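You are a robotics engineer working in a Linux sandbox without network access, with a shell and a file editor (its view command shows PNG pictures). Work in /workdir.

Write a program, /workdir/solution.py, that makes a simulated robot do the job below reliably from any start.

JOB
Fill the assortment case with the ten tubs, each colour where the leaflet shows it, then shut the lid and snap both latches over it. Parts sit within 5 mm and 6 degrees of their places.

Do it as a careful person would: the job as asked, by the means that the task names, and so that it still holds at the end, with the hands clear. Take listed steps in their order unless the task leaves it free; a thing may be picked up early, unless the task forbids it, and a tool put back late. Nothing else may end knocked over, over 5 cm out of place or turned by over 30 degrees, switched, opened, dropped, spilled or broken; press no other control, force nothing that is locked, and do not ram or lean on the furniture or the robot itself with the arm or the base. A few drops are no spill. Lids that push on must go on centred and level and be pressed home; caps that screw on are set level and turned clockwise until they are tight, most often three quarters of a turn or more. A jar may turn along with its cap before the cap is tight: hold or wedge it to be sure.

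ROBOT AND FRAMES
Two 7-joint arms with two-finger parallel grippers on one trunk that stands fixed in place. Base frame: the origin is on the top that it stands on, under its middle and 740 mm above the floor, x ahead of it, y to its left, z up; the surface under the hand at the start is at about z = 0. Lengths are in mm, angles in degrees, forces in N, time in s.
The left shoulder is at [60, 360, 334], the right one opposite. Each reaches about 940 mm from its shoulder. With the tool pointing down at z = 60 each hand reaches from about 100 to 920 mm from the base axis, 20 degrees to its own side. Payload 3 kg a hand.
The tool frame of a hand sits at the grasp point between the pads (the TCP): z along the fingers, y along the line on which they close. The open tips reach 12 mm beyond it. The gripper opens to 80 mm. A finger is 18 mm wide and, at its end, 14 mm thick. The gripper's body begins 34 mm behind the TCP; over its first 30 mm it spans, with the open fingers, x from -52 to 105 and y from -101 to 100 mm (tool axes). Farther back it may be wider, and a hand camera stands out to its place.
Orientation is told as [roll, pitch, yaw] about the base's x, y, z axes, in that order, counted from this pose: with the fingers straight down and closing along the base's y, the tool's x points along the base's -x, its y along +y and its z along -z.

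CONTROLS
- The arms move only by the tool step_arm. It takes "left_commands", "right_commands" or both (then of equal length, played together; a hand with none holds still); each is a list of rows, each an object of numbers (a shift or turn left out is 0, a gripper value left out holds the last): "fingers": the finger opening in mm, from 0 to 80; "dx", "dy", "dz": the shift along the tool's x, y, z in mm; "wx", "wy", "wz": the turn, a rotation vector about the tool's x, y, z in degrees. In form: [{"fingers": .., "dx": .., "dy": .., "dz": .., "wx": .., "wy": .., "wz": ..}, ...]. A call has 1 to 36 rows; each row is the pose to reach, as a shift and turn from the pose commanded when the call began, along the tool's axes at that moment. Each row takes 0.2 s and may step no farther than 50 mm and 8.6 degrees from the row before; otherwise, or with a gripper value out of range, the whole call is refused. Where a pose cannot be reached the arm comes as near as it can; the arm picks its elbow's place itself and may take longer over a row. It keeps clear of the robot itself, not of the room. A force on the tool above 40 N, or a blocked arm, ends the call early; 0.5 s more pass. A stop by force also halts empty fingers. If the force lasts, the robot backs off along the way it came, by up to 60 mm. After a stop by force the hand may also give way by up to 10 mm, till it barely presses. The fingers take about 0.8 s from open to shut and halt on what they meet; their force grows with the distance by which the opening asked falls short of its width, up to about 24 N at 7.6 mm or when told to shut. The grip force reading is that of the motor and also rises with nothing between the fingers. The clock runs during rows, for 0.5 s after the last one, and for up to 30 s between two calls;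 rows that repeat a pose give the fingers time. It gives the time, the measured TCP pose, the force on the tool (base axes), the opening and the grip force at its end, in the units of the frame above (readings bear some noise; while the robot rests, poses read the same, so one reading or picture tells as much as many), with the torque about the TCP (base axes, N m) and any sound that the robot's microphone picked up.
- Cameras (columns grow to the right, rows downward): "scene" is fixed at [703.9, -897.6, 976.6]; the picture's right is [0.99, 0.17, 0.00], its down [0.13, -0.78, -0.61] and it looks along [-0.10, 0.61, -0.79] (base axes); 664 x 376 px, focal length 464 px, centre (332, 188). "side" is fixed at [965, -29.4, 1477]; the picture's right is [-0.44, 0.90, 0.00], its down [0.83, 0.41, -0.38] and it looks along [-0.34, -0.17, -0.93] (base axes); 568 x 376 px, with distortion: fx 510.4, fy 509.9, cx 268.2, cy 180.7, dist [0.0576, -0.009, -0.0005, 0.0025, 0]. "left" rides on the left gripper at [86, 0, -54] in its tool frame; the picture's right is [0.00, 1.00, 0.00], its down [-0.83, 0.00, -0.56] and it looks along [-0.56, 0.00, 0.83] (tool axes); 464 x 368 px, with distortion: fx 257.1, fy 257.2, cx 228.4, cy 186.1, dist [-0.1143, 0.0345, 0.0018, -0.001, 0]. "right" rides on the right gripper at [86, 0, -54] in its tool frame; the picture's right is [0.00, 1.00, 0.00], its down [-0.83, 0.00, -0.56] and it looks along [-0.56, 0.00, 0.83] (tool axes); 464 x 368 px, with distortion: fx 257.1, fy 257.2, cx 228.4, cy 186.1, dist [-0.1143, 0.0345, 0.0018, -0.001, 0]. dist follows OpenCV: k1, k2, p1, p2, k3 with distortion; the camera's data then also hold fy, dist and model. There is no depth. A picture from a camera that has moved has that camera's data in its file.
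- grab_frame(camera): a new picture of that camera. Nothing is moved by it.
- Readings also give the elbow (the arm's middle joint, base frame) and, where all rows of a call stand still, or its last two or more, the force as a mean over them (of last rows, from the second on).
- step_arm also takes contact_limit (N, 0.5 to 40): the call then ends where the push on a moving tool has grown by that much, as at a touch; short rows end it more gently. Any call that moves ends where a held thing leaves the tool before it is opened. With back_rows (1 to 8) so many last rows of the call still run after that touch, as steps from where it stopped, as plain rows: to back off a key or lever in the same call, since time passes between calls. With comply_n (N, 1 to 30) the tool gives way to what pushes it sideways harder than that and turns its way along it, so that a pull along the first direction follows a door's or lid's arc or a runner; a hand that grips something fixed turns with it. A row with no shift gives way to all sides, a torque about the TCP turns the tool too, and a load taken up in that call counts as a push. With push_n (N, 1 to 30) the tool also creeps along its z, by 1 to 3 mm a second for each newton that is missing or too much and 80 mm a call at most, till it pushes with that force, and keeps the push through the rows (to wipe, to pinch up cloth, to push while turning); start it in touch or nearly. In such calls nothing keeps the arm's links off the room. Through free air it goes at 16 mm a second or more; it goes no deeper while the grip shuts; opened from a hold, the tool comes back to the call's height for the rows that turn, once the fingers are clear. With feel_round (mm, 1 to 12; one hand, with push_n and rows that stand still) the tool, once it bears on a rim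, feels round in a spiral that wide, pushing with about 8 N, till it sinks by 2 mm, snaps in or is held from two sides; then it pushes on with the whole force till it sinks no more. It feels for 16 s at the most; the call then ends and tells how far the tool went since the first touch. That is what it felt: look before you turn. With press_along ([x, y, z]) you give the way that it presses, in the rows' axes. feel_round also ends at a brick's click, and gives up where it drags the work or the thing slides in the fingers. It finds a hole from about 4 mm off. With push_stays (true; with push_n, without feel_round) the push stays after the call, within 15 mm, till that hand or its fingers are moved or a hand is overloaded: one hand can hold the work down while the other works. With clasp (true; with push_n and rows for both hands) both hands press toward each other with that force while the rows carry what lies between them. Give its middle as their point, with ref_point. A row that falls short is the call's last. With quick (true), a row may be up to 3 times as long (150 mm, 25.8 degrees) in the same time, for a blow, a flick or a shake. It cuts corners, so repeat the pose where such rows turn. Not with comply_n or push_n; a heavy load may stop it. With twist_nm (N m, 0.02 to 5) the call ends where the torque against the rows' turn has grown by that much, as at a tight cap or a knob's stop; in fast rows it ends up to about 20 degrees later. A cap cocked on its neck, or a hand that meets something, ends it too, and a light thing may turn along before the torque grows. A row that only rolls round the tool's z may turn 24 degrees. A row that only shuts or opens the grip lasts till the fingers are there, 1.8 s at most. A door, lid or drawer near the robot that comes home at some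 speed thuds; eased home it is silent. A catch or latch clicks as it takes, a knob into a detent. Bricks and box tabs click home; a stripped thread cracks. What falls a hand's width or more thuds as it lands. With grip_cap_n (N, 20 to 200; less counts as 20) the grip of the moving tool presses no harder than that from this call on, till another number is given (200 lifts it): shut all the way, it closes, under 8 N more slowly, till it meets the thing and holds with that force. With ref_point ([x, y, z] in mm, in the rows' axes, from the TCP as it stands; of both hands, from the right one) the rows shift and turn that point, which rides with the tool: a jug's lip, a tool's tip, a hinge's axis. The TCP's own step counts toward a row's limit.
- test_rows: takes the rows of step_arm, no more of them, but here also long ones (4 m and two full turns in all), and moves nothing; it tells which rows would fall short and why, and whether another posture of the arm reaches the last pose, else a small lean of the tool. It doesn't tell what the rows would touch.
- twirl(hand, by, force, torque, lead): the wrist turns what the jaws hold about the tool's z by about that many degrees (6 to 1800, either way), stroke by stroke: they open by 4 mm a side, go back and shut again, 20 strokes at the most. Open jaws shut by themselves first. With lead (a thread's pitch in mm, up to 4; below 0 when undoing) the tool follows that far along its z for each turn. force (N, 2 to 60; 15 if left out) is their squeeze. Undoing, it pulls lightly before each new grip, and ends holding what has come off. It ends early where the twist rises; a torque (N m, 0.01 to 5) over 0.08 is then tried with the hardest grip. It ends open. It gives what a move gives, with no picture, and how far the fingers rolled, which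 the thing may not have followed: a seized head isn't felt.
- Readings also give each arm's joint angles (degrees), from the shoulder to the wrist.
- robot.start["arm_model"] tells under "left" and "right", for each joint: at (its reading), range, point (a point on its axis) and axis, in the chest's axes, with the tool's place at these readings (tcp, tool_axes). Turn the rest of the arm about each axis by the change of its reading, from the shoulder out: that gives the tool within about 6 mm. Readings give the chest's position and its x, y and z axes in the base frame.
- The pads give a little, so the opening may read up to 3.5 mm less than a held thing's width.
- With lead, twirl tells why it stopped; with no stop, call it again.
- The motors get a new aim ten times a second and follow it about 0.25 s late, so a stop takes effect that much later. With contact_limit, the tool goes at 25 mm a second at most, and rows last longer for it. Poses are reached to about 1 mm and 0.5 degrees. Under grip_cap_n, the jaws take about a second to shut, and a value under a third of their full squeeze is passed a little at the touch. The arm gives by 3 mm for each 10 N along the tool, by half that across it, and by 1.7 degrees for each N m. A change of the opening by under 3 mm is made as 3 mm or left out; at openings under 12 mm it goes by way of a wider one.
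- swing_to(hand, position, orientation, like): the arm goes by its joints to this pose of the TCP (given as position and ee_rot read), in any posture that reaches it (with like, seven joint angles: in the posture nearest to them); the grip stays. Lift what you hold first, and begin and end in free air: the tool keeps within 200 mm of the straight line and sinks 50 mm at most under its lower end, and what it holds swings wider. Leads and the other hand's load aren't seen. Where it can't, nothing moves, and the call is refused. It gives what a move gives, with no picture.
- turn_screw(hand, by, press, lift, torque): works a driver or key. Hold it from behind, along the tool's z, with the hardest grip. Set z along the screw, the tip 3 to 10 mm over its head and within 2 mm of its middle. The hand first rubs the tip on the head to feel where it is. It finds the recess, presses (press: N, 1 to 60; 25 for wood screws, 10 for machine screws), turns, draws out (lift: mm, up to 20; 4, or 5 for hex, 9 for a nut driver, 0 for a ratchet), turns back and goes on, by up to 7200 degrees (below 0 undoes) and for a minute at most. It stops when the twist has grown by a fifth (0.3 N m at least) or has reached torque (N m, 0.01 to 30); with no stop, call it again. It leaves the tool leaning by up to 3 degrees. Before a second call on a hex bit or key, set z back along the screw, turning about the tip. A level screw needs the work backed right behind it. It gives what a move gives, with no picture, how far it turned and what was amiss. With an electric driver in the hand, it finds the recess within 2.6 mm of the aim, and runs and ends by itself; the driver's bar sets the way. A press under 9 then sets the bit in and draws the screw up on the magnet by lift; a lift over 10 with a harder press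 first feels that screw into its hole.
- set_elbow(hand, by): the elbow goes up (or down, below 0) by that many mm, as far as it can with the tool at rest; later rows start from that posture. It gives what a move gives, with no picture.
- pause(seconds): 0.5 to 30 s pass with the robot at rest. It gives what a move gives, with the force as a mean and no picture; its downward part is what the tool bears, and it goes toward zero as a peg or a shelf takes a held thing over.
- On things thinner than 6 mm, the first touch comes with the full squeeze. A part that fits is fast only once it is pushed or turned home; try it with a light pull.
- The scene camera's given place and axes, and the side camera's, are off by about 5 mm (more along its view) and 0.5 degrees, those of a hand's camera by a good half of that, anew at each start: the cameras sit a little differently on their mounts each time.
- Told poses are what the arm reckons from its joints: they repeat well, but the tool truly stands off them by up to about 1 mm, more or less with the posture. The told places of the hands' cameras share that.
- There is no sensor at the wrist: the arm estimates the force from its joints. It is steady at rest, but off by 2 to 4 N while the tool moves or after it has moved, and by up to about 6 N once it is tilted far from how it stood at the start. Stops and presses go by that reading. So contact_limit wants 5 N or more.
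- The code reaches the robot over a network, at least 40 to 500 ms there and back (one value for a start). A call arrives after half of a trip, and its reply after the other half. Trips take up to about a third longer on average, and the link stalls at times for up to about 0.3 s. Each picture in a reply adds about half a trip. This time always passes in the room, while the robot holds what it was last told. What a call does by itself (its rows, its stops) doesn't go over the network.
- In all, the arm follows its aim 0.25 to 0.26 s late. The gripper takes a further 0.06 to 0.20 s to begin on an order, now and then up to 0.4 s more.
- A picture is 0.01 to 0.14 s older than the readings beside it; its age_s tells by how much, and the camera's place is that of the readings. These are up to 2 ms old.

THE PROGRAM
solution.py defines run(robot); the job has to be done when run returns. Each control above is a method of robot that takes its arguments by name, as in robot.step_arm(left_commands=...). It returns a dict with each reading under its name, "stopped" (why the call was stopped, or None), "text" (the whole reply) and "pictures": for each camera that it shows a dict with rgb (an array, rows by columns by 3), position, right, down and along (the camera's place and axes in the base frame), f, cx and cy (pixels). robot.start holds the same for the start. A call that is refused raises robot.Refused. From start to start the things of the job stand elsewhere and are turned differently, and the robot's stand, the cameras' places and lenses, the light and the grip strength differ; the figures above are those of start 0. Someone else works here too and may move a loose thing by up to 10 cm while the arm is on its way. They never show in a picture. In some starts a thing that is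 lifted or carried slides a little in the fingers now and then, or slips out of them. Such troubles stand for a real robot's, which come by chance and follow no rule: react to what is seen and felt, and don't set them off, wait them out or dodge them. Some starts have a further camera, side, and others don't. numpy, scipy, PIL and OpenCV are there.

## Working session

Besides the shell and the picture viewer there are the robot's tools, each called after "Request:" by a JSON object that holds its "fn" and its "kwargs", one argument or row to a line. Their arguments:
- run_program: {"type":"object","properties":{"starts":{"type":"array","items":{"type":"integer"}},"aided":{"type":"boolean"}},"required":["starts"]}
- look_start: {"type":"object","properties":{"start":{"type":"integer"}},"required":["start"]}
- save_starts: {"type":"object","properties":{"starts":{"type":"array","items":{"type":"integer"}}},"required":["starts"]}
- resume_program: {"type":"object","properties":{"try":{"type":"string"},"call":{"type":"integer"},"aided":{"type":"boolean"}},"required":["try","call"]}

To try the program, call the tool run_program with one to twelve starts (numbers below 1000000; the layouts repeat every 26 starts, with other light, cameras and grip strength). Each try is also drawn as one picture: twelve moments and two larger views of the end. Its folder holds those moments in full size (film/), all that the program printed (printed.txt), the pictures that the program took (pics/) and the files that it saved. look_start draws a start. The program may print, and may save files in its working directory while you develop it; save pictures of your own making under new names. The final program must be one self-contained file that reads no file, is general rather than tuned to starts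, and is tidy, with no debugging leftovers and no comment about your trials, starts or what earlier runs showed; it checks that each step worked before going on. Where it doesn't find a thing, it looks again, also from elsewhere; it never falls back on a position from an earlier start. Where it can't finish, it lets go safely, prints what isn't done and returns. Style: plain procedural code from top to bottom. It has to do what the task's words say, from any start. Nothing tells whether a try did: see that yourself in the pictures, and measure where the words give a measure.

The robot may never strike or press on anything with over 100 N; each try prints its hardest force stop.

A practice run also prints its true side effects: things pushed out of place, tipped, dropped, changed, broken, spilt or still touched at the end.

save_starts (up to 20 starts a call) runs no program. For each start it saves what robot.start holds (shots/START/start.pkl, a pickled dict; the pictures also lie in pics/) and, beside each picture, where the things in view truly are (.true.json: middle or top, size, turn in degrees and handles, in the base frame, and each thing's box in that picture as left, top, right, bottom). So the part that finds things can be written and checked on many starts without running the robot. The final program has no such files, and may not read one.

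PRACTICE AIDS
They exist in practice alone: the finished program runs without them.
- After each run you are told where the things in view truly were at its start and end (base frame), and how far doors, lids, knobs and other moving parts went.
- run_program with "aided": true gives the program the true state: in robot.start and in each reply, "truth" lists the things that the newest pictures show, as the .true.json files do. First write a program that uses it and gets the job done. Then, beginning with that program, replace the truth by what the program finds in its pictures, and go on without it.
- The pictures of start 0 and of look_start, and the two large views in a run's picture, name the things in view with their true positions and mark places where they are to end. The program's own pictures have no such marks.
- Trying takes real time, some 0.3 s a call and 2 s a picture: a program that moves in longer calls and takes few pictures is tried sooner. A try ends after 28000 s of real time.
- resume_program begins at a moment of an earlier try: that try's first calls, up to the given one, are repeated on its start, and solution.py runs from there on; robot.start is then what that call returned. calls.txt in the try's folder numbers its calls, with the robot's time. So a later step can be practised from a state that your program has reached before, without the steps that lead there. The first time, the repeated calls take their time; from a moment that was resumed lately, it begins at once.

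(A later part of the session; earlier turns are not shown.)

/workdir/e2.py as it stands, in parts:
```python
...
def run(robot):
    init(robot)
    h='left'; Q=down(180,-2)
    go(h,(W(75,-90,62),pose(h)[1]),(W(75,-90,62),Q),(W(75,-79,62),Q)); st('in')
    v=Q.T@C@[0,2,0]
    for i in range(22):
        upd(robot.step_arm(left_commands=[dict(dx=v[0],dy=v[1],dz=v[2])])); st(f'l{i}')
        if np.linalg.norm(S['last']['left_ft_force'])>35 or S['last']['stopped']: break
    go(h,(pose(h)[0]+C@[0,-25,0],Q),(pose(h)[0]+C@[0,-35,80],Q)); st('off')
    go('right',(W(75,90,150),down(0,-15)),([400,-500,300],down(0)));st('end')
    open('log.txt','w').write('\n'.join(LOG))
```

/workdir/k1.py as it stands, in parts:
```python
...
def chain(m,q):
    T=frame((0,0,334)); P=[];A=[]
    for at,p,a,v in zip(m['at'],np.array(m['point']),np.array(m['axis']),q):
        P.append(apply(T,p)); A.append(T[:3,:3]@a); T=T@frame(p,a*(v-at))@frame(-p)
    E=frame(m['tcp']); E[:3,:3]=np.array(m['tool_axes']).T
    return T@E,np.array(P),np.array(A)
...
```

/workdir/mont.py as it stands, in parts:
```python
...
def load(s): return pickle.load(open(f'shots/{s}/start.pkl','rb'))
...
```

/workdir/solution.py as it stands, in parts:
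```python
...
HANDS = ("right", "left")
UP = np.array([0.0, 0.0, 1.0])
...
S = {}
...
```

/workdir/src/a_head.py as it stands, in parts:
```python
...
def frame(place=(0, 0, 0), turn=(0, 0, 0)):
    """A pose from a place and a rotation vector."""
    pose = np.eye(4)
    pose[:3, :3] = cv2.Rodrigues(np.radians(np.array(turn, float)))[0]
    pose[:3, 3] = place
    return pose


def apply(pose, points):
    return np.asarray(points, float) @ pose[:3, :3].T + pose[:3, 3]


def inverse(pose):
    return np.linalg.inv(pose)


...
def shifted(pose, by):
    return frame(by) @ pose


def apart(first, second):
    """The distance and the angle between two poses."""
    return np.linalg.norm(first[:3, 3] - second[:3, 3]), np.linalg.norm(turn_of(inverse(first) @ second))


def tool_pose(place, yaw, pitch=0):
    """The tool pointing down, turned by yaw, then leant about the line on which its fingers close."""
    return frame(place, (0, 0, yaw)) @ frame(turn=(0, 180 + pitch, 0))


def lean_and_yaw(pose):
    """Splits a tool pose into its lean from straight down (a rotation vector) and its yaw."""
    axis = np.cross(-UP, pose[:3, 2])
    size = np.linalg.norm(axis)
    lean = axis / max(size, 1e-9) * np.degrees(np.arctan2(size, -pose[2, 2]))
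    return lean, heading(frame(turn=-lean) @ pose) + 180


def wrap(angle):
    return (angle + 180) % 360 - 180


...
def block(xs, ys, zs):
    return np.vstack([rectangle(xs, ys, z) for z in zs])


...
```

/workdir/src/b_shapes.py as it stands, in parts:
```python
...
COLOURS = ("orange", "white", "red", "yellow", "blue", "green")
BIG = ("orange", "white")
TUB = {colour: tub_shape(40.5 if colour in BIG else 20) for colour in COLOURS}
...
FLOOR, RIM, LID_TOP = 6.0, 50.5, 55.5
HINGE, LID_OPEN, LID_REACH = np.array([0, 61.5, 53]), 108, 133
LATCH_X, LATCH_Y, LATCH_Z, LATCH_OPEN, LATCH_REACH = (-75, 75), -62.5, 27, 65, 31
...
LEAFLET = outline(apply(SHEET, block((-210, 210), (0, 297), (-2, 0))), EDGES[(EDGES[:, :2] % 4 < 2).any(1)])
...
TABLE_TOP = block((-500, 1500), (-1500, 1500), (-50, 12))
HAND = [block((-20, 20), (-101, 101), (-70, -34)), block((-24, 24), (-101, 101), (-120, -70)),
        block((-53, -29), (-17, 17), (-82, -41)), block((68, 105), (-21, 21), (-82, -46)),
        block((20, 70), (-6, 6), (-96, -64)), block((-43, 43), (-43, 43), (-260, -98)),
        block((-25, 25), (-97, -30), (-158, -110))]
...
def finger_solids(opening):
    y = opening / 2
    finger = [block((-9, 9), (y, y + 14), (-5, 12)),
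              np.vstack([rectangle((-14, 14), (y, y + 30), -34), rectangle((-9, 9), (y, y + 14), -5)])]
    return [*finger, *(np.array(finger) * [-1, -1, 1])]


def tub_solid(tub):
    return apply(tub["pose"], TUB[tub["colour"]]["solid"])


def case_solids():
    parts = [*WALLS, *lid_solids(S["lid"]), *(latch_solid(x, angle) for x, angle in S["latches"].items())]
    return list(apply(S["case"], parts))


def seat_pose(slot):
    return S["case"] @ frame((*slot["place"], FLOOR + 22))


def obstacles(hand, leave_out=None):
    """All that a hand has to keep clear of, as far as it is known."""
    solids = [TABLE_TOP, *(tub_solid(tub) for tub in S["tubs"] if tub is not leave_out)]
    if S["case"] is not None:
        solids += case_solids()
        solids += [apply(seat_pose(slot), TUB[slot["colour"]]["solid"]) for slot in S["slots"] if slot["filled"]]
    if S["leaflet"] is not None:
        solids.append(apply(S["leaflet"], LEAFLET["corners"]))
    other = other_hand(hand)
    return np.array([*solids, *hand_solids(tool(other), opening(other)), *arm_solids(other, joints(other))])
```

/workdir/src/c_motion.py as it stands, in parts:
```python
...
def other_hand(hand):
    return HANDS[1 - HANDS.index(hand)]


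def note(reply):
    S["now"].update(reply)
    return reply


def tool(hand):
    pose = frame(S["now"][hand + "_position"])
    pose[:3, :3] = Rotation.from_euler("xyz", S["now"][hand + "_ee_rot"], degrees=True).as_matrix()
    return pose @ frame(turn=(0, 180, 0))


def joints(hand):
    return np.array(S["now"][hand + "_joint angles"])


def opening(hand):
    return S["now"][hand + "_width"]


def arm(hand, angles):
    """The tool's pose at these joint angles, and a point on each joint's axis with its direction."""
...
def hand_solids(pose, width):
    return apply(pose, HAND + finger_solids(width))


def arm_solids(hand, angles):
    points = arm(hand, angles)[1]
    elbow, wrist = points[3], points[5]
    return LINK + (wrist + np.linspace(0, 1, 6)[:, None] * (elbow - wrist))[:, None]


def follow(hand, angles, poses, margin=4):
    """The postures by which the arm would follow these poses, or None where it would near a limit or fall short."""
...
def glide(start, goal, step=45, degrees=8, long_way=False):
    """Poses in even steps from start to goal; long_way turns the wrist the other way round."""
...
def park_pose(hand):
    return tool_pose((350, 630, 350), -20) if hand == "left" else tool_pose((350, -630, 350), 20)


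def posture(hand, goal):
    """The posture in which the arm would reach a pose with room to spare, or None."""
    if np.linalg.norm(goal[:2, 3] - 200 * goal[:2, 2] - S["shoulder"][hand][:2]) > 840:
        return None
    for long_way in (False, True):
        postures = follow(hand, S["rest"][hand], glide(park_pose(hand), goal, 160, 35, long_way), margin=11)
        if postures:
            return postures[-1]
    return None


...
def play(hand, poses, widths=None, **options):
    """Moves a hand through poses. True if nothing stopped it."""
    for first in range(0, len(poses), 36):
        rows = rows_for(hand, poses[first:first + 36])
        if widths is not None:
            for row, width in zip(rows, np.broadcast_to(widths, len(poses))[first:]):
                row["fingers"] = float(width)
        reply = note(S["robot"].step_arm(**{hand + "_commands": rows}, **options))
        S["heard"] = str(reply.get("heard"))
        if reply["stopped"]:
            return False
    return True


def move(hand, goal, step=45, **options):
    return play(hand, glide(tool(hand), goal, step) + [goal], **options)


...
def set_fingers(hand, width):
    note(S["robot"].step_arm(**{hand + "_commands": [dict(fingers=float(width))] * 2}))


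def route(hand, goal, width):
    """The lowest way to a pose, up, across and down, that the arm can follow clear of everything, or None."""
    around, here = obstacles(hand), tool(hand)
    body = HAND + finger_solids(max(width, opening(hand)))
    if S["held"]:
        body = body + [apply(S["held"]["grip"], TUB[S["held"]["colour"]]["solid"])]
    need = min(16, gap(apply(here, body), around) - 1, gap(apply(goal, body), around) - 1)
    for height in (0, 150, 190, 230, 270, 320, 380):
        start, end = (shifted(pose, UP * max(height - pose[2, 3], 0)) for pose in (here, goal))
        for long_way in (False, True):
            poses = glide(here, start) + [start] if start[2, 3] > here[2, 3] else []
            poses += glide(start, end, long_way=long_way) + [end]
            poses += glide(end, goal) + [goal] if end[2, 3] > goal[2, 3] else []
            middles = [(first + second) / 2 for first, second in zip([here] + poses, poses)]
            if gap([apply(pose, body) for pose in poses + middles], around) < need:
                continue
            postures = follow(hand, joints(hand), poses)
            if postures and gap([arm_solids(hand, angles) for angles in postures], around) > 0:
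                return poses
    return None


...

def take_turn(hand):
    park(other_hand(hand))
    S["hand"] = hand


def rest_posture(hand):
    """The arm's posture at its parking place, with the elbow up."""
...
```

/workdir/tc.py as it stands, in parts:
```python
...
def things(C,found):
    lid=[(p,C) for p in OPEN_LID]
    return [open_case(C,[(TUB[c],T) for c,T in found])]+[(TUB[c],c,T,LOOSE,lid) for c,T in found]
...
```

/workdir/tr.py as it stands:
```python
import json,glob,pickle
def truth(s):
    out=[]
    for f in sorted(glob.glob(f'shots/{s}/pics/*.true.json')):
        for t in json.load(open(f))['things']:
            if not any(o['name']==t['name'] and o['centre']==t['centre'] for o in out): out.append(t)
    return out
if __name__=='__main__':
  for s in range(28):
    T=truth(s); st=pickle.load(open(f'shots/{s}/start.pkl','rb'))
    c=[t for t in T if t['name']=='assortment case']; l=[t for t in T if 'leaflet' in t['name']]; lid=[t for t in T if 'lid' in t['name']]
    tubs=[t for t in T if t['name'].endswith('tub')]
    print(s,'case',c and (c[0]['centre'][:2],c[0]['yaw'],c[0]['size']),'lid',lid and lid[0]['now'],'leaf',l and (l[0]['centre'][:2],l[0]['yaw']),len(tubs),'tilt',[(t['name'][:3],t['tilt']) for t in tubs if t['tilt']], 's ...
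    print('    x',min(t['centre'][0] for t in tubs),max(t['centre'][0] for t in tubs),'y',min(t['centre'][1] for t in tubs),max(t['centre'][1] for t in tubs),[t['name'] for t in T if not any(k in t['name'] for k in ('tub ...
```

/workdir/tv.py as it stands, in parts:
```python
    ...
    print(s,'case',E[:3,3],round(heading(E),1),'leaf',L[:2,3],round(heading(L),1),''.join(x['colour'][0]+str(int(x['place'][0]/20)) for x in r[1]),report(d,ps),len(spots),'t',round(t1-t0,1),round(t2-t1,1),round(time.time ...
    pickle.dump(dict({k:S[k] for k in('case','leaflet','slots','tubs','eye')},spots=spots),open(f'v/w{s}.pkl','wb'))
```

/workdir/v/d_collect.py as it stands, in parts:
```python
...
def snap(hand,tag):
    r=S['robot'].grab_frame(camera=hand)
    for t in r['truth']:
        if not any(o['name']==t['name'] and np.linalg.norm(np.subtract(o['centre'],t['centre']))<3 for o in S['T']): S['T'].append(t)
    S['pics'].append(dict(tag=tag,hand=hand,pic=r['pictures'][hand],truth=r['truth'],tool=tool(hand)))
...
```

```bash
cd /workdir && python3 tr.py | cut -c1-260; cat sheet.py tile.py zoom.py; ls runs/012_start8 runs/012_start8/*/ | head -50
```

```text
0 case ([470.0, -158.0], 88.0, [253.0, 125.0, 51.0]) lid 108.0 leaf ([219.0, 55.0], 71.0) 10 tilt [('gre', 20)] True
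    x 472.0 607.0 y -551.0 190.0 [] [557.2, -21.5, 307.4] [230.6, -743.8, 266.2]
1 case ([474.0, -220.0], 78.0, [253.0, 125.0, 51.0]) lid 108.0 leaf [] 10 tilt [] True
    x 445.0 594.0 y -606.0 144.0 [] [557.0, -55.2, 339.7] [358.4, -455.8, 330.6]
2 case ([469.0, -214.0], -175.0, [253.0, 125.0, 51.0]) lid 108.0 leaf [] 10 tilt [('ora', 17)] True
    x 453.0 583.0 y -635.0 122.0 [] [624.3, -92.4, 269.5] [374.7, -557.5, 250.9]
3 case ([520.0, -212.0], -36.0, [253.0, 125.0, 51.0]) lid 108.0 leaf ([212.0, 46.0], 86.0) 10 tilt [('red', 19)] True
    x 465.0 624.0 y -661.0 152.0 [] [484.8, 6.4, 261.2] [462.3, -487.1, 314.3]
4 case ([487.0, -168.0], 98.0, [253.0, 125.0, 51.0]) lid 108.0 leaf [] 10 tilt [('red', 87), ('ora', 15)] True
    x 453.0 651.0 y -613.0 184.0 [] [550.9, -44.5, 337.9] [470.7, -483.6, 325.9]
5 case ([495.0, -153.0], -174.0, [253.0, 125.0, 51.0]) lid 108.0 leaf [] 10 tilt [] True
    x 468.0 587.0 y -607.0 200.0 [] [571.0, 46.4, 314.1] [469.3, -414.6, 296.5]
6 case ([490.0, -175.0], 90.0, [253.0, 125.0, 51.0]) lid 108.0 leaf [] 10 tilt [('yel', 23), ('gre', 18)] True
    x 452.0 611.0 y -586.0 221.0 [] [634.0, -35.8, 316.8] [433.3, -427.7, 307.1]
7 case ([491.0, -181.0], 176.0, [253.0, 125.0, 51.0]) lid 108.0 leaf [] 10 tilt [('red', 16), ('yel', 16), ('gre', 19), ('gre', 87)] True
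    x 462.0 650.0 y -616.0 180.0 [] [540.0, 21.4, 271.1] [366.8, -493.3, 307.6]
8 case ([519.0, -202.0], 157.0, [253.0, 125.0, 51.0]) lid 108.0 leaf ([193.0, -1.0], 99.0) 10 tilt [('gre', 87)] True
    x 451.0 596.0 y -649.0 133.0 [] [480.7, -62.7, 268.9] [468.9, -499.7, 356.7]
9 case ([450.0, -218.0], -68.0, [253.0, 125.0, 51.0]) lid 108.0 leaf [] 10 tilt [] True
    x 418.0 541.0 y -651.0 134.0 [] [485.2, -19.4, 354.5] [371.4, -472.7, 277.9]
10 case ([504.0, -149.0], 95.0, [253.0, 125.0, 51.0]) lid 108.0 leaf [] 10 tilt [] True
    x 439.0 598.0 y -529.0 196.0 [] [593.8, 59.6, 332.7] [369.5, -415.9, 278.7]
11 case ([480.0, -182.0], 84.0, [253.0, 125.0, 51.0]) lid 108.0 leaf [] 10 tilt [('gre', 87), ('gre', 87)] True
    x 431.0 648.0 y -564.0 252.0 [] [591.6, 15.4, 258.9] [412.2, -373.3, 335.0]
12 case ([490.0, -174.0], 90.0, [253.0, 125.0, 51.0]) lid 108.0 leaf [] 10 tilt [('gre', 33)] True
    x 440.0 611.0 y -609.0 181.0 [] [628.8, 21.5, 259.0] [505.5, -483.3, 315.9]
13 case ([469.0, -180.0], 100.0, [253.0, 125.0, 51.0]) lid 108.0 leaf [] 10 tilt [] True
    x 381.0 519.0 y -596.0 194.0 [] [535.4, -29.3, 341.5] [397.1, -510.7, 285.7]
14 case ([433.0, -234.0], 86.0, [253.0, 125.0, 51.0]) lid 108.0 leaf [] 10 tilt [('yel', 24), ('blu', 31)] True
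    x 383.0 554.0 y -643.0 171.0 [] [640.6, -28.5, 325.0] [443.4, -483.9, 296.0]
15 case ([506.0, -167.0], 15.0, [253.0, 125.0, 51.0]) lid 108.0 leaf [] 10 tilt [('gre', 87)] True
    x 443.0 614.0 y -540.0 197.0 [] [588.5, 51.6, 325.2] [418.3, -430.2, 270.5]
16 case ([459.0, -211.0], 168.0, [253.0, 125.0, 51.0]) lid 108.0 leaf [] 10 tilt [] True
    x 393.0 558.0 y -645.0 122.0 [] [556.9, -55.8, 252.2] [338.1, -444.1, 356.1]
17 case ([498.0, -145.0], 1.0, [253.0, 125.0, 51.0]) lid 108.0 leaf ([218.0, 98.0], 87.0) 10 tilt [('gre', 16)] True
    x 431.0 615.0 y -618.0 191.0 [] [556.3, 63.9, 249.7] [487.7, -430.8, 338.0]
18 case ([494.0, -174.0], 91.0, [253.0, 125.0, 51.0]) lid 108.0 leaf ([259.0, 113.0], 94.0) 10 tilt [] True
    x 451.0 569.0 y -577.0 194.0 [] [536.0, 50.6, 348.6] [411.6, -415.5, 355.5]
19 case ([483.0, -228.0], -47.0, [253.0, 125.0, 51.0]) lid 108.0 leaf [] 10 tilt [('ora', 12)] True
    x 465.0 577.0 y -621.0 158.0 [] [556.0, -67.4, 286.4] [478.4, -506.2, 299.6]
20 case ([522.0, -154.0], 93.0, [253.0, 125.0, 51.0]) lid 108.0 leaf [] 10 tilt [] True
    x 453.0 609.0 y -593.0 202.0 [] [612.4, -31.5, 264.5] [512.8, -433.7, 258.0]
21 case ([490.0, -175.0], 90.0, [253.0, 125.0, 51.0]) lid 108.0 leaf [] 10 tilt [] True
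    x 441.0 585.0 y -601.0 170.0 [] [575.2, 24.1, 333.5] [383.8, -425.4, 348.1]
22 case ([526.0, -167.0], 90.0, [253.0, 125.0, 51.0]) lid 108.0 leaf [] 10 tilt [('gre', 87), ('blu', 87)] True
    x 455.0 653.0 y -598.0 256.0 [] [594.9, -13.5, 286.9] [419.5, -377.2, 326.2]
23 case ([502.0, -179.0], 78.0, [253.0, 125.0, 51.0]) lid 108.0 leaf [] 10 tilt [('blu', 23)] True
    x 453.0 609.0 y -592.0 200.0 [] [594.8, -54.5, 278.9] [501.0, -487.7, 248.6]
24 case ([430.0, -271.0], 91.0, [253.0, 125.0, 51.0]) lid 108.0 leaf [] 10 tilt [('gre', 18)] True
    x 392.0 569.0 y -711.0 97.0 [] [537.4, -43.2, 247.2] [378.7, -555.2, 281.4]
25 case ([484.0, -177.0], 86.0, [253.0, 125.0, 51.0]) lid 108.0 leaf [] 10 tilt [('whi', 14)] True
    x 454.0 617.0 y -609.0 220.0 [] [558.1, 44.9, 296.4] [386.6, -376.7, 346.8]
26 case ([470.0, -158.0], 88.0, [253.0, 125.0, 51.0]) lid 108.0 leaf [] 10 tilt [('gre', 20)] True
    x 472.0 607.0 y -551.0 190.0 [] [567.6, -52.0, 350.8] [516.2, -446.5, 257.0]
27 case ([474.0, -220.0], 78.0, [253.0, 125.0, 51.0]) lid 108.0 leaf [] 10 tilt [] True
    x 445.0 594.0 y -606.0 144.0 [] [542.7, -89.9, 342.6] [366.1, -466.6, 317.7]
import sys,pickle,cv2,numpy as np
d=pickle.load(open(sys.argv[1],'rb')); ims=[p['pic']['rgb'][...,::-1] for p in d['pics']]
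sel=eval(sys.argv[2]) if len(sys.argv)>2 else range(len(ims)); k=float(sys.argv[3]) if len(sys.argv)>3 else .7
ims=[cv2.resize(ims[i],None,fx=k,fy=k,interpolation=cv2.INTER_AREA) for i in sel]; c=int(1650/ims[0].shape[1])
while len(ims)%c: ims.append(ims[0]*0)
cv2.imwrite('v/t1.png',np.vstack([np.hstack(ims[i:i+c]) for i in range(0,len(ims),c)]))
import sys,cv2,numpy as np
out,k,cols=sys.argv[1],float(sys.argv[2]),int(sys.argv[3])
ims=[cv2.imread(f) for f in sys.argv[4:]]
ims=[cv2.resize(i,None,fx=k,fy=k,interpolation=cv2.INTER_CUBIC if k>=1 else cv2.INTER_AREA) for i in ims]
H=max(i.shape[0] for i in ims);W=max(i.shape[1] for i in ims)
rows=(len(ims)+cols-1)//cols
m=np.zeros((H*rows,W*cols,3),np.uint8)
for n,i in enumerate(ims): m[n//cols*H:n//cols*H+i.shape[0],n%cols*W:n%cols*W+i.shape[1]]=i
cv2.imwrite(out,m)
import sys,cv2
src,x0,y0,x1,y1,k,out=sys.argv[1],*map(int,sys.argv[2:7]),sys.argv[7]
im=cv2.imread(src)[y0:y1,x0:x1]
cv2.imwrite(out,cv2.resize(im,None,fx=k,fy=k,interpolation=cv2.INTER_CUBIC))
runs/012_start8:
calls.txt
data.pkl
film
film.png
pics
printed.txt
solution.py

runs/012_start8/film/:
00_0s.png
01_5s.png
02_17s.png
03_24s.png
04_35s.png
05_50s.png
06_59s.png
07_71s.png
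08_78s.png
09_86s.png
10_102s.png
11_102s.png

runs/012_start8/pics/:
000_left.json
000_left.png
000_right.json
000_right.png
000_scene.json
000_scene.png
000_side.json
000_side.png
005_right.json
005_right.png
008_right.json
008_right.png
010_right.json
010_right.png
012_right.json
012_right.png
015_right.json
015_right.png
018_right.json
018_right.png
020_right.json
020_right.png
023_right.json
023_right.png
025_right.json
025_right.png
```

```bash
cd /workdir && cat runs/006*/printed.txt | grep -v "^held\|grip" | cut -c1-150 | head -40; python3 tile.py v/t1.png 0.85 4 runs/006*/above{0,1,2,3,6,7,8,9}.png runs/006*/after{0,3,7,9}.png
```

```text
down right 33.3 [480.3, -256.5, 62.0] [28.1, -0.3, 90.0] F [0.5, -0.9, -1.8] w 54.6 25.4 q [-4.8, 24.6, 16.2, 129.4, -1.2, 54.5, -77.5]
    orange [458.0, -255.0, 28.0] -90.0 0 [6.0, 50.0] want [ 459.3 -257. ] case [490.0, -175.0, 26.0] 90.0
down right 54.8 [518.0, -94.1, 66.0] [4.7, 0.1, 90.2] F [-0.3, -1.7, 0.5] w 54.2 26.1 q [10.1, 26.9, 18.5, 127.6, -11.9, 31.5, -52.8]
    white [514.0, -93.0, 28.0] -90.0 0 [6.0, 50.0] want [515.3 -93. ] case [490.0, -175.0, 26.0] 90.0
STOP stopped in row 4 (right hand): the force on the tool changed by as much as was asked; the commanded pose now lies on the row's line, as far along
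down right 76.8 [516.0, -278.0, 95.2] [0.0, 0.1, -179.9] F [0.3, 0.1, -1.1] w 39.0 26.6 q [8.5, 12.7, 1.6, 144.5, -1.1, 22.7, -169.1]
    red [512.0, -279.0, 56.0] -91.0 43 [21.0, 91.0] want [ 515.3 -277.5] case [488.0, -176.0, 26.0] 89.0
down right 103.0 [460.1, -72.3, 65.2] [-0.1, -0.5, 179.5] F [3.1, 0.4, 0.9] w 39.4 25.8 q [16.7, 21.9, 16.7, 137.4, -15.3, 22.6, -133.0]
    red [459.0, -73.0, 28.0] -92.0 0 [6.0, 50.0] want [459.3 -72.5] case [487.0, -176.0, 26.0] 89.0
down right 125.0 [515.7, -237.0, 60.8] [0.0, -0.3, -180.0] F [0.2, -0.7, -1.2] w 0.0 19.2 q [112.4, -78.9, -102.3, 134.4, -90.2, 73.6, -114.4]
    yellow [485.0, -601.0, 22.0] -100.0 0 [0.0, 44.0] want [ 515.3 -236.5] case [488.0, -188.0, 26.0] 88.0
down right 154.0 [514.9, -195.2, 61.7] [0.1, 0.1, -180.0] F [-0.1, -0.7, -1.5] w 39.0 25.8 q [43.4, 22.0, -20.3, 139.1, 20.5, 21.3, -174.8]
    yellow [513.0, -199.0, 31.0] -93.0 10 [5.0, 56.0] want [ 515.3 -195.5] case [488.0, -188.0, 26.0] 88.0
down right 173.6 [459.8, -195.5, 62.0] [0.1, -0.3, 179.8] F [4.0, -0.9, 2.5] w 0.0 20.3 q [114.7, -75.2, -102.7, 141.6, -90.2, 70.7, -105.1]
    blue [481.0, 50.0, 34.0] 51.0 0 [12.0, 56.0] want [ 459.3 -195.5] case [488.0, -189.0, 26.0] 88.0
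STOP stopped in row 4 (right hand): the force on the tool changed by as much as was asked; the commanded pose now lies on the row's line, as far along
down right 193.0 [459.3, -113.0, 95.4] [0.1, 0.1, 180.0] F [-0.3, -0.9, -0.6] w 39.0 26.1 q [128.4, -70.1, -99.6, 136.2, -82.6, 69.3, -98.5]
    blue [458.0, -134.0, 27.0] 90.0 80 [4.0, 51.0] want [ 459.3 -113.5] case [488.0, -189.0, 26.0] 88.0
STOP stopped in row 3 (right hand): the force on the tool changed by as much as was asked; the commanded pose now lies on the row's line, as far along
down right 216.5 [459.1, -155.0, 99.2] [0.0, 0.0, -179.7] F [-0.3, 0.0, 0.7] w 39.4 25.6 q [120.4, -70.0, -98.3, 140.0, -82.9, 69.5, -102.6]
    green [447.0, -197.0, 35.0] 180.0 95 [6.0, 65.0] want [ 459.3 -154.5] case [488.0, -189.0, 26.0] 88.0
STOP stopped in row 4 (right hand): the force on the tool changed by as much as was asked; the commanded pose now lies on the row's line, as far along
down right 240.8 [516.2, -154.5, 95.5] [0.1, 0.0, -179.9] F [-0.4, -0.4, 0.4] w 39.0 26.0 q [124.4, -75.9, -98.7, 130.3, -84.7, 74.5, -107.2]
    green [514.0, -172.0, 57.0] -92.0 45 [27.0, 86.0] want [ 515.3 -154.5] case [488.0, -189.0, 26.0] 88.0
```

View /workdir/v/t1.png

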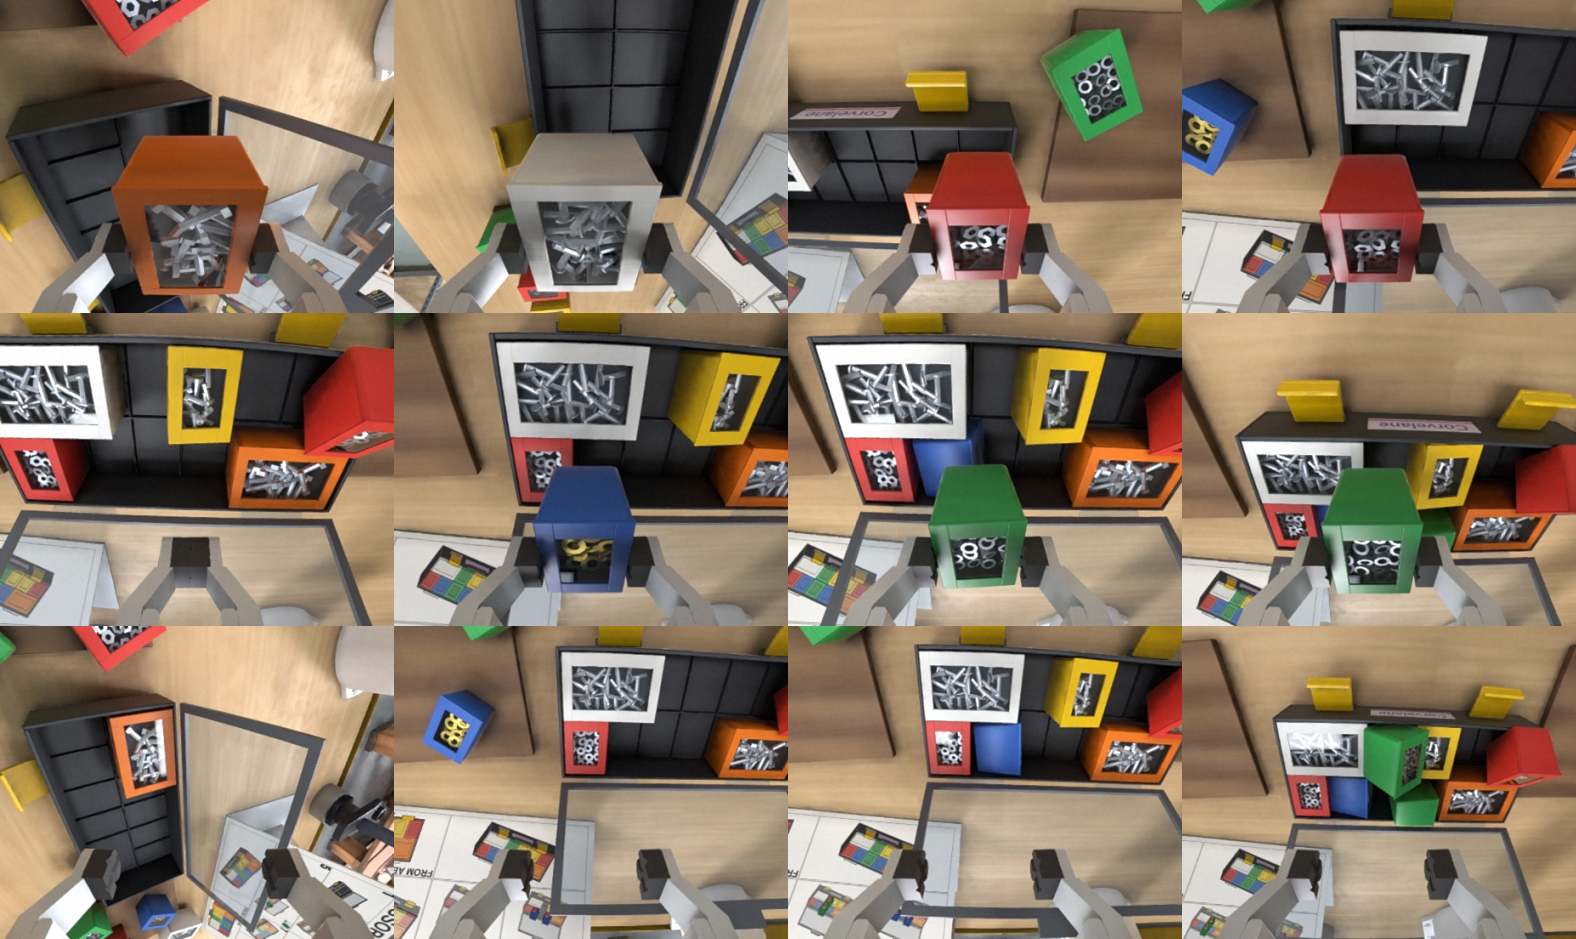

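```bash
cd /workdir && python3 - <<'EOF'
import re
p='src/b_shapes.py'; s=open(p).read()
i=s.index('def obstacles(')
s=s[:i]+'''def things(leave_out=None):
    """All that is known to stand on the table."""
    solids = [tub_solid(tub) for tub in S["tubs"] if tub is not leave_out]
    if S["case"] is not None:
        solids += case_solids()
        solids += [apply(seat_pose(slot), TUB[slot["colour"]]["solid"]) for slot in S["slots"] if slot["filled"]]
    if S["leaflet"] is not None:
        solids.append(apply(S["leaflet"], LEAFLET["corners"]))
    return solids
'''
open(p,'w').write(s)
p='src/c_motion.py'; s=open(p).read()
i=s.index('def route('); j=s.index('def take_turn(')
s=s[:i]+'''def route(hand, goal, width=0, onward=()):
    """The legs of the lowest clear way to a pose (up, across, down) after which the arm can follow onward, or None."""
    here, other = tool(hand), other_hand(hand)
    around = [TABLE_TOP, *things(), *hand_solids(tool(other), opening(other)), *arm_solids(other, joints(other))]
    body = HAND + finger_solids(opening(hand)) + finger_solids(width or opening(hand))
    if S["held"] and hand == S["hand"]:
        body.append(apply(inverse(S["held"]["grip"]), TUB[S["held"]["colour"]]["solid"]))

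    def room(start, end):
        return gap([apply(pose, body) for pose in [start] + glide(start, end, 20, 5)], around)

    for height in (0, 150, 190, 230, 270, 320, 380):
        start, end = (shifted(pose, UP * max(height - pose[2, 3], 0)) for pose in (here, goal))
        if any(room(low, high) < min(room(low, low) - 1.5, 10) for low, high in ((here, start), (goal, end))):
            continue
        for long_way in (False, True):
            across = glide(start, end, long_way=long_way)
            if min(room(first, second) for first, second in zip([start] + across, across)) < 16:
                continue
            legs = [glide(here, start, 30), across, glide(end, goal, 30)]
            postures = follow(hand, joints(hand), [*itertools.chain(*legs), *onward])
            if postures and gap([arm_solids(hand, angles) for angles in postures], around) > 0:
                return legs
    return None


def go_along(hand, legs, width=None):
    return all(apart(tool(hand), leg[-1])[0] < 1.5 and len(leg) == 1 or play(hand, leg, width) for leg in legs)


def travel(hand, goal, width=None, onward=()):
    """Takes a hand to a pose through free air. True if it got there."""
    legs = route(hand, goal, width, onward)
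    if legs is None:
        park(hand, afresh=True)
        legs = route(hand, goal, width, onward)
    return legs is not None and go_along(hand, legs, width) and apart(tool(hand), goal)[0] < 6


def park(hand, afresh=False):
    """Takes a hand out of the way, and with afresh or a twisted arm brings back its plain posture."""
    goal = park_pose(hand)
    if apart(tool(hand), goal)[0] > 10:
        go_along(hand, route(hand, goal) or [glide(tool(hand), shifted(tool(hand), UP * max(380 - tool(hand)[2, 3], 0)), 30)])
    twisted = abs(joints(hand) - S["rest"][hand]).max() > (8 if afresh else 30)
    if (twisted or apart(tool(hand), goal)[0] > 10) and tool(hand)[2, 3] > 300:
        turn = Rotation.from_matrix((goal @ frame(turn=(0, 180, 0)))[:3, :3]).as_euler("xyz", degrees=True)
        try:
            note(S["robot"].swing_to(hand=hand, position=goal[:3, 3].tolist(), orientation=turn.tolist(),
                                     like=S["rest"][hand].tolist()))
        except S["robot"].Refused:
            pass


'''+s[j:]
open(p,'w').write(s)
EOF
cat > src/f_plan.py <<'EOF'


# ---------------------------------------------------------------- planning; a cost of inf means that it can't be done

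HOVER = 100
PITCHES = (0, 10, -10, 20, -20, 30, -30, 38, -38, 46, -46, 52, -52)
DEPTH_COSTS = {5: 0, 10: 2, -1: 4}
TIPS = block((-9, 9), (-14, 14), (-5, 12))


def reach(hand, place):
    return np.linalg.norm(place[:2] - S["shoulder"][hand][:2])


def nearer_hand(place):
    return min(HANDS, key=lambda hand: reach(hand, place))


def reach_cost(hand, pose):
    angles = posture(hand, pose)
    if angles is None or gap(arm_solids(hand, angles), things()) < 5:
        return np.inf
    return 0.1 * max(reach(hand, pose[:3, 3]) - 700, 0) + 0.1 * max(abs(angles[6] + 45) - 110, 0)


def grips(tub):
    """Ways to hold a tub, the plainest first: cost, the tool's pose in the tub's frame, and the width between the pads."""
    half, up, found = TUB[tub["colour"]]["solid"].max(0), tub["pose"][2, :3], []
    for face, across, flip in itertools.product(range(3), range(3), (1, -1)):
        if face == across or abs(up[face]) < 0.5 or half[across] > 30:
            continue
        square, y, z = np.eye(4), flip * np.eye(3)[across], -np.sign(up[face]) * np.eye(3)[face]
        square[:3, :3] = np.transpose([np.cross(y, z), y, z])
        for pitch, depth, offset in itertools.product(PITCHES, DEPTH_COSTS, (0, 10, -10)):
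            grip = square @ frame((offset, 0, depth - half[face]), (0, pitch, 0))
            pose = tub["pose"] @ grip
            lean = np.degrees(np.arccos(np.clip(-pose[2, 2], -1, 1)))
            misses = sum(abs(pose - missed)[:3, :3].max() < 0.3 and abs(pose - missed).max() < 20 for missed in S["missed"])
            if lean < 54:
                cost = 0.1 * abs(pitch) + 0.1 * lean + 0.4 * abs(offset) + DEPTH_COSTS[depth] + 10 * misses
                found.append((cost, grip, 2 * half[across]))
    return sorted(found, key=lambda entry: entry[0])


def way_in(tub, grip, width):
    """The best straight way to a grip and back: cost, the shift out to where the hand hovers, the fingers' opening."""
    pose, body, others = tub["pose"] @ grip, tub_solid(tub), things(tub)
    best = np.inf, None, None
    for cost, way in enumerate((-pose[:3, 2], UP)):
        shifts = [way * part * HOVER for part in (0, 0.15, 0.35, 0.65, 1)] + [way * HOVER + UP * rise for rise in (40, 90)]
        for spare in (16, 9):
            hand = hand_solids(pose, width + spare)
            room = gap([hand + shift for shift in shifts], [TABLE_TOP, body, *others])
            total = 2 * cost + 2.5 * max(7.5 - room, 0)
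            if room > 2 and total < best[0] and gap([body + shift for shift in shifts], others) > min(gap(body, others), 4) - 2:
                best = total, way * HOVER, width + spare
        if best[0] < 2:
            break
    return best


def best_release(hand, colour, grip, width, slot):
    """Where to let a tub go so that it drops into its pocket: cost and the tool's pose.

    The tub may lean toward the latches, about its front edge, to keep the hand clear of the lid.
    """
    around, best = things(), (np.inf, None)
    for flip, (roll, shift, rises) in itertools.product((0, 180), ((0, 0, range(2, 27, 2)), (5, 1.8, range(10, 25, 2)),
                                                                  (28, 2.3, range(4, 11, 2)))):
        found = np.inf, None
        for rise in reversed(rises):
            edge = frame((slot["place"][0], slot["place"][1] - 24.3 + shift, FLOOR + rise), (roll, 0, 0))
            pose = S["case"] @ edge @ frame((0, 24.3, 22), (0, 0, flip))
            room = gap([hand_solids(shifted(pose @ grip, UP * height), width + 16) for height in (0, 20, 50)], around)
            if room < 1.5 or gap(apply(pose, TUB[colour]["solid"]), around) < -0.6:
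                break
            cost = 0.5 * rise + 0.3 * roll + 3 * max(4 - room, 0)
            if cost < found[0]:
                found = cost, pose @ grip
        if found[0] < best[0]:
            best = min(best, (found[0] + reach_cost(hand, found[1]), found[1]), key=lambda entry: entry[0])
    return best


def turns_left(colour, pose):
    """How many quarter turns stand a tub up from the side on which it would come to rest."""
    axis = abs(pose[2, :3]).argmax()
    if axis == 2:
        return 0 if pose[2, 2] > 0 else 2
    return 2 if axis == 1 and colour in BIG else 1


def best_pitch(colour, grip):
    """How to lean the tool to set a tub down most nearly upright: cost, pitch, and the tool's height as the tub touches."""
    found = [(np.inf, 0, 0)]
    for pitch in range(-52, 53, 4):
        hand = tool_pose((0, 0, 0), 0, pitch)
        pose = hand @ inverse(grip)
        tilt = np.degrees(np.arccos(min(abs(pose[2, :3]).max(), 1)))
        if tilt < 24:
            height = -apply(pose, TUB[colour]["solid"])[:, 2].min()
            if hand_solids(hand, 70)[..., 2].min() + height > 14:
                found.append((60 * turns_left(colour, pose) + 0.5 * tilt + 0.1 * abs(pitch), pitch, height))
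    return min(found)


def best_spot(hand, colour, grip):
    """The tool's pose as a tub touches the table at an even, open place from which it can go on to the case, or None."""
    cost, pitch, height = best_pitch(colour, grip)
    around, takers = things(), (hand, nearer_hand(S["case"][:3, 3]))
    rated = []
    for rough, place in S["spots"] if cost < np.inf else ():
        room = gap(block((-35, 35), (-35, 35), (0, 200)) + place, around, 70)
        far = max(reach(taker, place) for taker in takers)
        if room > 10 and 300 < far < 780:
            rated.append((100 * rough - 0.6 * room + 0.3 * max(far - 680, 0) + 0.03 * apart(tool(hand), frame(place))[0], place))
    for _, place in sorted(rated, key=lambda entry: entry[0])[:12]:
        outward = np.degrees(np.arctan2(*(place - S["shoulder"][hand])[1::-1]))
        for yaw in sorted(outward + np.arange(0, 360, 45), key=lambda yaw: abs(wrap(yaw - lean_and_yaw(tool(hand))[1]))):
            pose = tool_pose(place + UP * height, yaw, pitch)
            if gap([hand_solids(shifted(pose, UP * rise), 80) for rise in (0, 60, 120)], around) > 10 and reach_cost(hand, pose) < 12:
                return pose
    return None


def plan_move(tub, slot):
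    """The best way to take a tub to its pocket, or without a slot to a better place on the table. None if there is none."""
    best = dict(cost=np.inf)
    for cost, grip, width in grips(tub):
        if cost >= best["cost"]:
            break
        if not slot:
            cost += best_pitch(tub["colour"], grip)[0]
        if cost >= best["cost"] or slot and grip[2, 3] < 11.5:
            continue
        tight, back, spread = way_in(tub, grip, width)
        for hand in HANDS if cost + tight < best["cost"] else ():
            pose = tub["pose"] @ grip
            total = cost + tight + 2 * (hand != S["hand"]) + reach_cost(hand, pose)
            if slot and total < best["cost"]:
                total += best_release(hand, tub["colour"], grip, width, slot)[0]
            if total < best["cost"] and posture(hand, shifted(pose, back)) is not None:
                best = dict(cost=total, tub=tub, slot=slot, hand=hand, grip=grip, width=width, back=back, spread=spread)
    return best if best["cost"] < np.inf else None


def open_pairs():
    """The empty pockets that may be filled now, each with its tub. A big tub at the back needs the pockets before it empty."""
    empty, pairs = [slot for slot in S["slots"] if not slot["filled"]], []
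    for colour in COLOURS:
        slots, tubs = ([entry for entry in entries if entry["colour"] == colour] for entries in (empty, S["tubs"]))
        pairs += min((list(zip(order, tubs)) for order in itertools.permutations(slots)), key=lambda chosen: sum(
            apart(seat_pose(slot), tub["pose"])[0] ** 2 for slot, tub in chosen))
    first = [slot["place"][0] for slot in empty if slot["colour"] in BIG and slot["place"][1] > 0]
    return [(slot, tub) for slot, tub in pairs if slot["place"][1] > 0 or all(abs(slot["place"][0] - x) > 55 for x in first)]


def lid_arc(flip, first_roll):
    """Poses and openings by which the fingers, astride the lid's tab, tip the lid over and let it down gently."""
    poses, widths = [], []
    for angle in np.interp(np.arange(36), (0, 5, 11, 17, 23, 28, 35), (LID_OPEN, 80, 40, 15, 6, 2, -2)):
        width = np.interp(angle, (10, 60), (40, 22))
        tab = apply(frame(HINGE, (-angle, 0, 0)), (0, -LID_REACH, 0))
        offset = 0, np.interp(angle, (85, LID_OPEN), (width / 2, 0)), np.interp(angle, (0, 70), (2, -2))
        roll = np.interp(angle, (0, 70, LID_OPEN), (30, max(10, first_roll), first_roll))
        poses.append(S["case"] @ frame(tab, (roll, 0, 0)) @ tool_pose(offset, flip))
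        widths.append(width)
    return poses, widths


def plan_lid():
    """The hand that shuts the lid, with its poses and openings, or None."""
    best, found = np.inf, None
    for hand, flip, first_roll in itertools.product(HANDS, (0, 180), (-10, 5, 20)):
        poses, widths = lid_arc(flip, first_roll)
        cost = 0.3 * (first_roll + 10) + max(reach_cost(hand, pose) for pose in poses[::7])
        if cost < best and gap([apply(pose, HAND) for pose in poses[:8]], things()) > 8:
            best, found = cost, (hand, poses, widths)
    return found


def tip_pose(turn, x, y, z, toward):
    """The tool in the case's frame with its shut tips at x, reaching as far as y (toward is 1 or -1) and down to z."""
    tips = apply(turn, TIPS)
    return S["case"] @ shifted(turn, (x - tips[4:, 0].mean(), y - toward * (toward * tips[:, 1]).max(), z - tips[:, 2].min()))


def latch_arc(turn, x):
    """Poses by which a fingertip raises a latch by its free end until it rests before the snap."""
    angles = np.radians(np.linspace(LATCH_OPEN, 8, 10))
    ends = np.c_[LATCH_Y - 1.5 - LATCH_REACH * np.sin(angles), LATCH_Z + LATCH_REACH * np.cos(angles)]
    return [tip_pose(turn, x, y, z - 8, 1) for y, z in [ends[0] - (8, 0), *ends]]


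def plan_latch(x):
    """Ways to snap a latch, the best first: the hand and poses that push it, and the pose in which the other backs the case."""
    around, outward, options = things(), S["case"][:3, 1], {}
    for hand, pushes in itertools.product(HANDS, (True, False)):
        options[hand, pushes] = []
        for yaw, sway, lean in itertools.product((0, 30, -30, 60, -60, 180), (0, 18, -18), (0,) if pushes else (15, 28)):
            turn = frame(turn=(-lean, 0, 0)) @ frame(turn=(0, sway, 0)) @ tool_pose((0, 0, 0), yaw + (90 if pushes else -90))
            poses = latch_arc(turn, x) if pushes else [tip_pose(turn, x, 61, 38, -1)]
            last = shifted(poses[-1], outward * 12 * pushes)
            cost = 0.15 * min(abs(yaw), 70) + 0.4 * abs(sway) + 0.1 * lean + reach_cost(hand, last)
            clear = gap(hand_solids(shifted(poses[0], outward * 4 * (not pushes)), 0), around) > 4
            if cost < np.inf and clear and posture(hand, poses[0]) is not None:
                options[hand, pushes].append((cost, poses, [*hand_solids(last, 0), *arm_solids(hand, posture(hand, last))]))
    plans = []
    for hand in HANDS:
        for pusher, backer in itertools.product(options[hand, True], options[other_hand(hand), False]):
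            room = gap(pusher[2], backer[2])
            if room > 3:
                plans.append((pusher[0] + backer[0] + 0.5 * (30 - room), hand, pusher[1], backer[1][0]))
    return [plan[1:] for plan in sorted(plans, key=lambda plan: plan[0])]
EOF
cat > tp.py <<'EOF'
import sys,time,glob,pickle,types
for f in sorted(glob.glob('src/[a-f]_*.py')): exec(compile(open(f).read(),f,'exec'))
np.set_printoptions(suppress=True,linewidth=200,precision=1)
from tr import truth
class Mock:
    class Refused(Exception): pass
    def __init__(s,start): s.start=start; s.calls=0; s.swings=0
    def put(s,h,T,q):
        e=Rotation.from_matrix((T@frame(turn=(0,180,0)))[:3,:3]).as_euler('xyz',degrees=True)
        return {h+'_position':T[:3,3].tolist(),h+'_ee_rot':e.tolist(),h+'_joint angles':list(q),'stopped':None}
    def step_arm(s,**k):
        h='left' if 'left_commands' in k else 'right'; T=tool(h); rows=k[h+'_commands']; s.calls+=1
        P=[T@frame([r.get(a,0) for a in('dx','dy','dz')],[r.get(a,0) for a in('wx','wy','wz')]) for r in rows]
        for a,b in zip([T]+P,P):
            d,w=apart(a,b); assert d<=50 and w<=8.6,(d,w)
        q=follow(h,joints(h),P,margin=0)
        if q is None: print('   SHORT',h); q=[joints(h)]
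        r=s.put(h,P[-1],q[-1])
        if 'fingers' in rows[-1]: r[h+'_width']=rows[-1]['fingers']
        return r
    def swing_to(s,hand,position,orientation,like): s.swings+=1; return s.put(hand,park_pose(hand),like)
def setup(s):
    st=pickle.load(open(f'shots/{s}/start.pkl','rb')); S.clear()
    chest=frame(st['chest position']); chest[:3,:3]=np.transpose(st['chest axes'])
    S.update(robot=Mock(st),now=dict(st),chest=chest,held=None,lid=108,latches={x:65 for x in LATCH_X},hand='right',missed=[],tubs=[],slots=[],case=None,leaflet=None)
    S['shoulder']={h:arm(h,joints(h))[1][1] for h in HANDS}; S['rest']={h:rest_posture(h) for h in HANDS}
    for h in HANDS: note(S['robot'].put(h,park_pose(h),S['rest'][h]))
    try: S.update(pickle.load(open(f'v/w{s}.pkl','rb')))
    except FileNotFoundError:
        c=[t for t in truth(s) if t['name']=='assortment case'][0]; S['case']=frame([*c['centre'][:2],0],(0,0,c['yaw']))@frame((0,2.7,0))
        S['leaflet']=frame((S['case'][0,3]-170,S['case'][1,3]+230,0),(0,0,90))
def fill():
    for n in range(25):
        t0=time.time(); plan=None
        for slot,tub in open_pairs():
            plan=plan_move(tub,slot) or plan_move(tub,None)
            if plan: break
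            print('   none for',tub['colour'],tub['pose'][:3,3],tub['pose'][2,:3])
        if not plan: break
        h,g=plan['hand'],plan['grip']; pose=tub['pose']@g; t1=time.time(); take_turn(h)
        ok=travel(h,shifted(pose,plan['back']),plan['spread'],[pose]); move(h,pose); set_fingers(h,plan['width']); move(h,shifted(pose,plan['back']))
        S['tubs']=[t for t in S['tubs'] if t is not tub]; S['held']=dict(colour=tub['colour'],grip=g)
        if plan['slot']:
            c,rel=best_release(h,tub['colour'],g,plan['width'],slot); L=inverse(S['case'])@rel@inverse(g); low=apply(L,TUB[tub['colour']]['solid'])[:,2].min()
            ok2=travel(h,shifted(rel,UP*(60-low)),None,[rel]); slot['filled']=True; what=f"in z{low:.0f} roll{np.degrees(np.arccos(min(L[2,2],1))):.0f}"
        else:
            rel=best_spot(h,tub['colour'],g)
            if rel is None: print('   no spot'); break
            ok2=travel(h,shifted(rel,UP*40),None,[rel]); P=rel@inverse(g); ax=abs(P[2,:3]).argmax(); v=P[:3,ax]*np.sign(P[2,ax]); k=np.cross(v,UP); P[:3,:3]=frame(turn=k/(np.linalg.norm(k)+1e-9)*np.degrees(np.arccos(min(v[2],1))))[:3,:3]@P[:3,:3]; P[2,3]-=apply(P,TUB[tub['colour']]['solid'])[:,2].min()
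            S['tubs'].append(dict(tub,pose=P)); what=f"spot {P[:2,3]} turns {turns_left(tub['colour'],P)}"
        move(h,rel); S['held']=None; set_fingers(h,plan['width']+16); move(h,shifted(rel,UP*80))
        if V or not(ok and ok2) or not plan['slot'] or plan['cost']>30: print(f"  {tub['colour']:6} {h[0]} cost {plan['cost']:.0f} w{plan['width']:.0f}/{plan['spread']:.0f} at{g[:3,3]} pitch{np.degrees(np.arccos(min(1,-g[2,2]))):.0f} lean{np.linalg.norm(lean_and_yaw(pose)[0]):.0f} {what} {ok} {ok2} t{t1-t0:.1f}+{time.time()-t1:.1f}")
    print('  filled',sum(x['filled'] for x in S['slots']),'calls',S['robot'].calls,'swings',S['robot'].swings)
if __name__=='__main__':
    V=len(sys.argv)>2
    for s in eval(sys.argv[1]):
        print(s); setup(s); fill()
EOF
time python3 tp.py [0,4] v
```

```text
0
  orange r cost 17 w55/71 at[ 0.  0. 23.] pitch0 lean1 in z14 roll28 True True t1.1+0.1
  white  r cost 12 w55/71 at[ 0.  0. 17.] pitch0 lean1 in z26 roll5 True True t2.2+0.1
  red    r cost 7 w40/56 at[ 0.  0. 17.] pitch0 lean1 in z20 roll0 True True t1.4+0.1
  red    r cost 8 w40/56 at[  0. -10.  17.] pitch10 lean11 in z8 roll0 True True t1.6+0.1
  yellow r cost 11 w40/56 at[ 0.  0. 17.] pitch0 lean1 in z28 roll0 True True t2.7+0.1
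  yellow l cost 9 w55/71 at[ 0.  0. 17.] pitch0 lean1 in z16 roll5 True True t2.8+0.1
  blue   l cost 14 w40/56 at[ 0.  0. 17.] pitch10 lean10 in z30 roll0 True True t4.5+0.2
  blue   r cost 19 w40/56 at[ 0. 10. 17.] pitch0 lean2 in z28 roll5 True True t3.4+0.2
  green  r cost 14 w40/56 at[ 0.  0. 17.] pitch10 lean8 in z30 roll0 True True t2.1+0.1
  green  r cost 10 w55/71 at[ 0.  0. 17.] pitch0 lean1 in z22 roll5 True True t5.2+0.1
  filled 10 calls 96 swings 2
4
  orange r cost 18 w55/71 at[ 0.  0. 23.] pitch0 lean14 in z14 roll28 True True t1.2+0.1
   none for white [469.4 165.7  34.1] [-0. -0.  1.]
  red    r cost 20 w55/71 at[-15.   0.   0.] pitch70 lean15 spot [ 299.9 -569.7] turns 0 True True t1.8+0.2
   none for white [469.4 165.7  34.1] [-0. -0.  1.]
  red    r cost 11 w40/56 at[  0. -10.  23.] pitch10 lean9 in z8 roll0 True True t3.9+0.4
   none for white [469.4 165.7  34.1] [-0. -0.  1.]
  red    r cost 3 w40/56 at[ 0.  0. 17.] pitch10 lean10 in z8 roll0 True True t1.3+0.2
   none for white [469.4 165.7  34.1] [-0. -0.  1.]
  yellow r cost 12 w40/56 at[ 0.  0. 17.] pitch0 lean1 in z26 roll5 True True t4.6+0.1
   none for white [469.4 165.7  34.1] [-0. -0.  1.]
  yellow l cost 14 w40/56 at[ 0.  0. 17.] pitch0 lean2 in z28 roll0 True True t5.8+0.2
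  white  l cost 12 w55/71 at[ 0.  0. 17.] pitch0 lean1 in z26 roll5 True True t1.9+0.1
  blue   l cost 14 w40/56 at[ 0.  0. 17.] pitch10 lean11 in z30 roll0 True True t3.4+0.1
  blue   r cost 21 w40/56 at[ 0.  0. 17.] pitch30 lean30 in z28 roll5 True True t3.8+0.1
  green  r cost 14 w55/71 at[ 0.  0. 17.] pitch0 lean0 in z16 roll28 True True t3.6+0.1
  green  r cost 10 w55/71 at[ 0.  0. 17.] pitch0 lean1 in z22 roll5 True True t4.7+0.1
  filled 10 calls 112 swings 1
real	1m6.449s
user	1m6.380s
sys	0m0.064s
```

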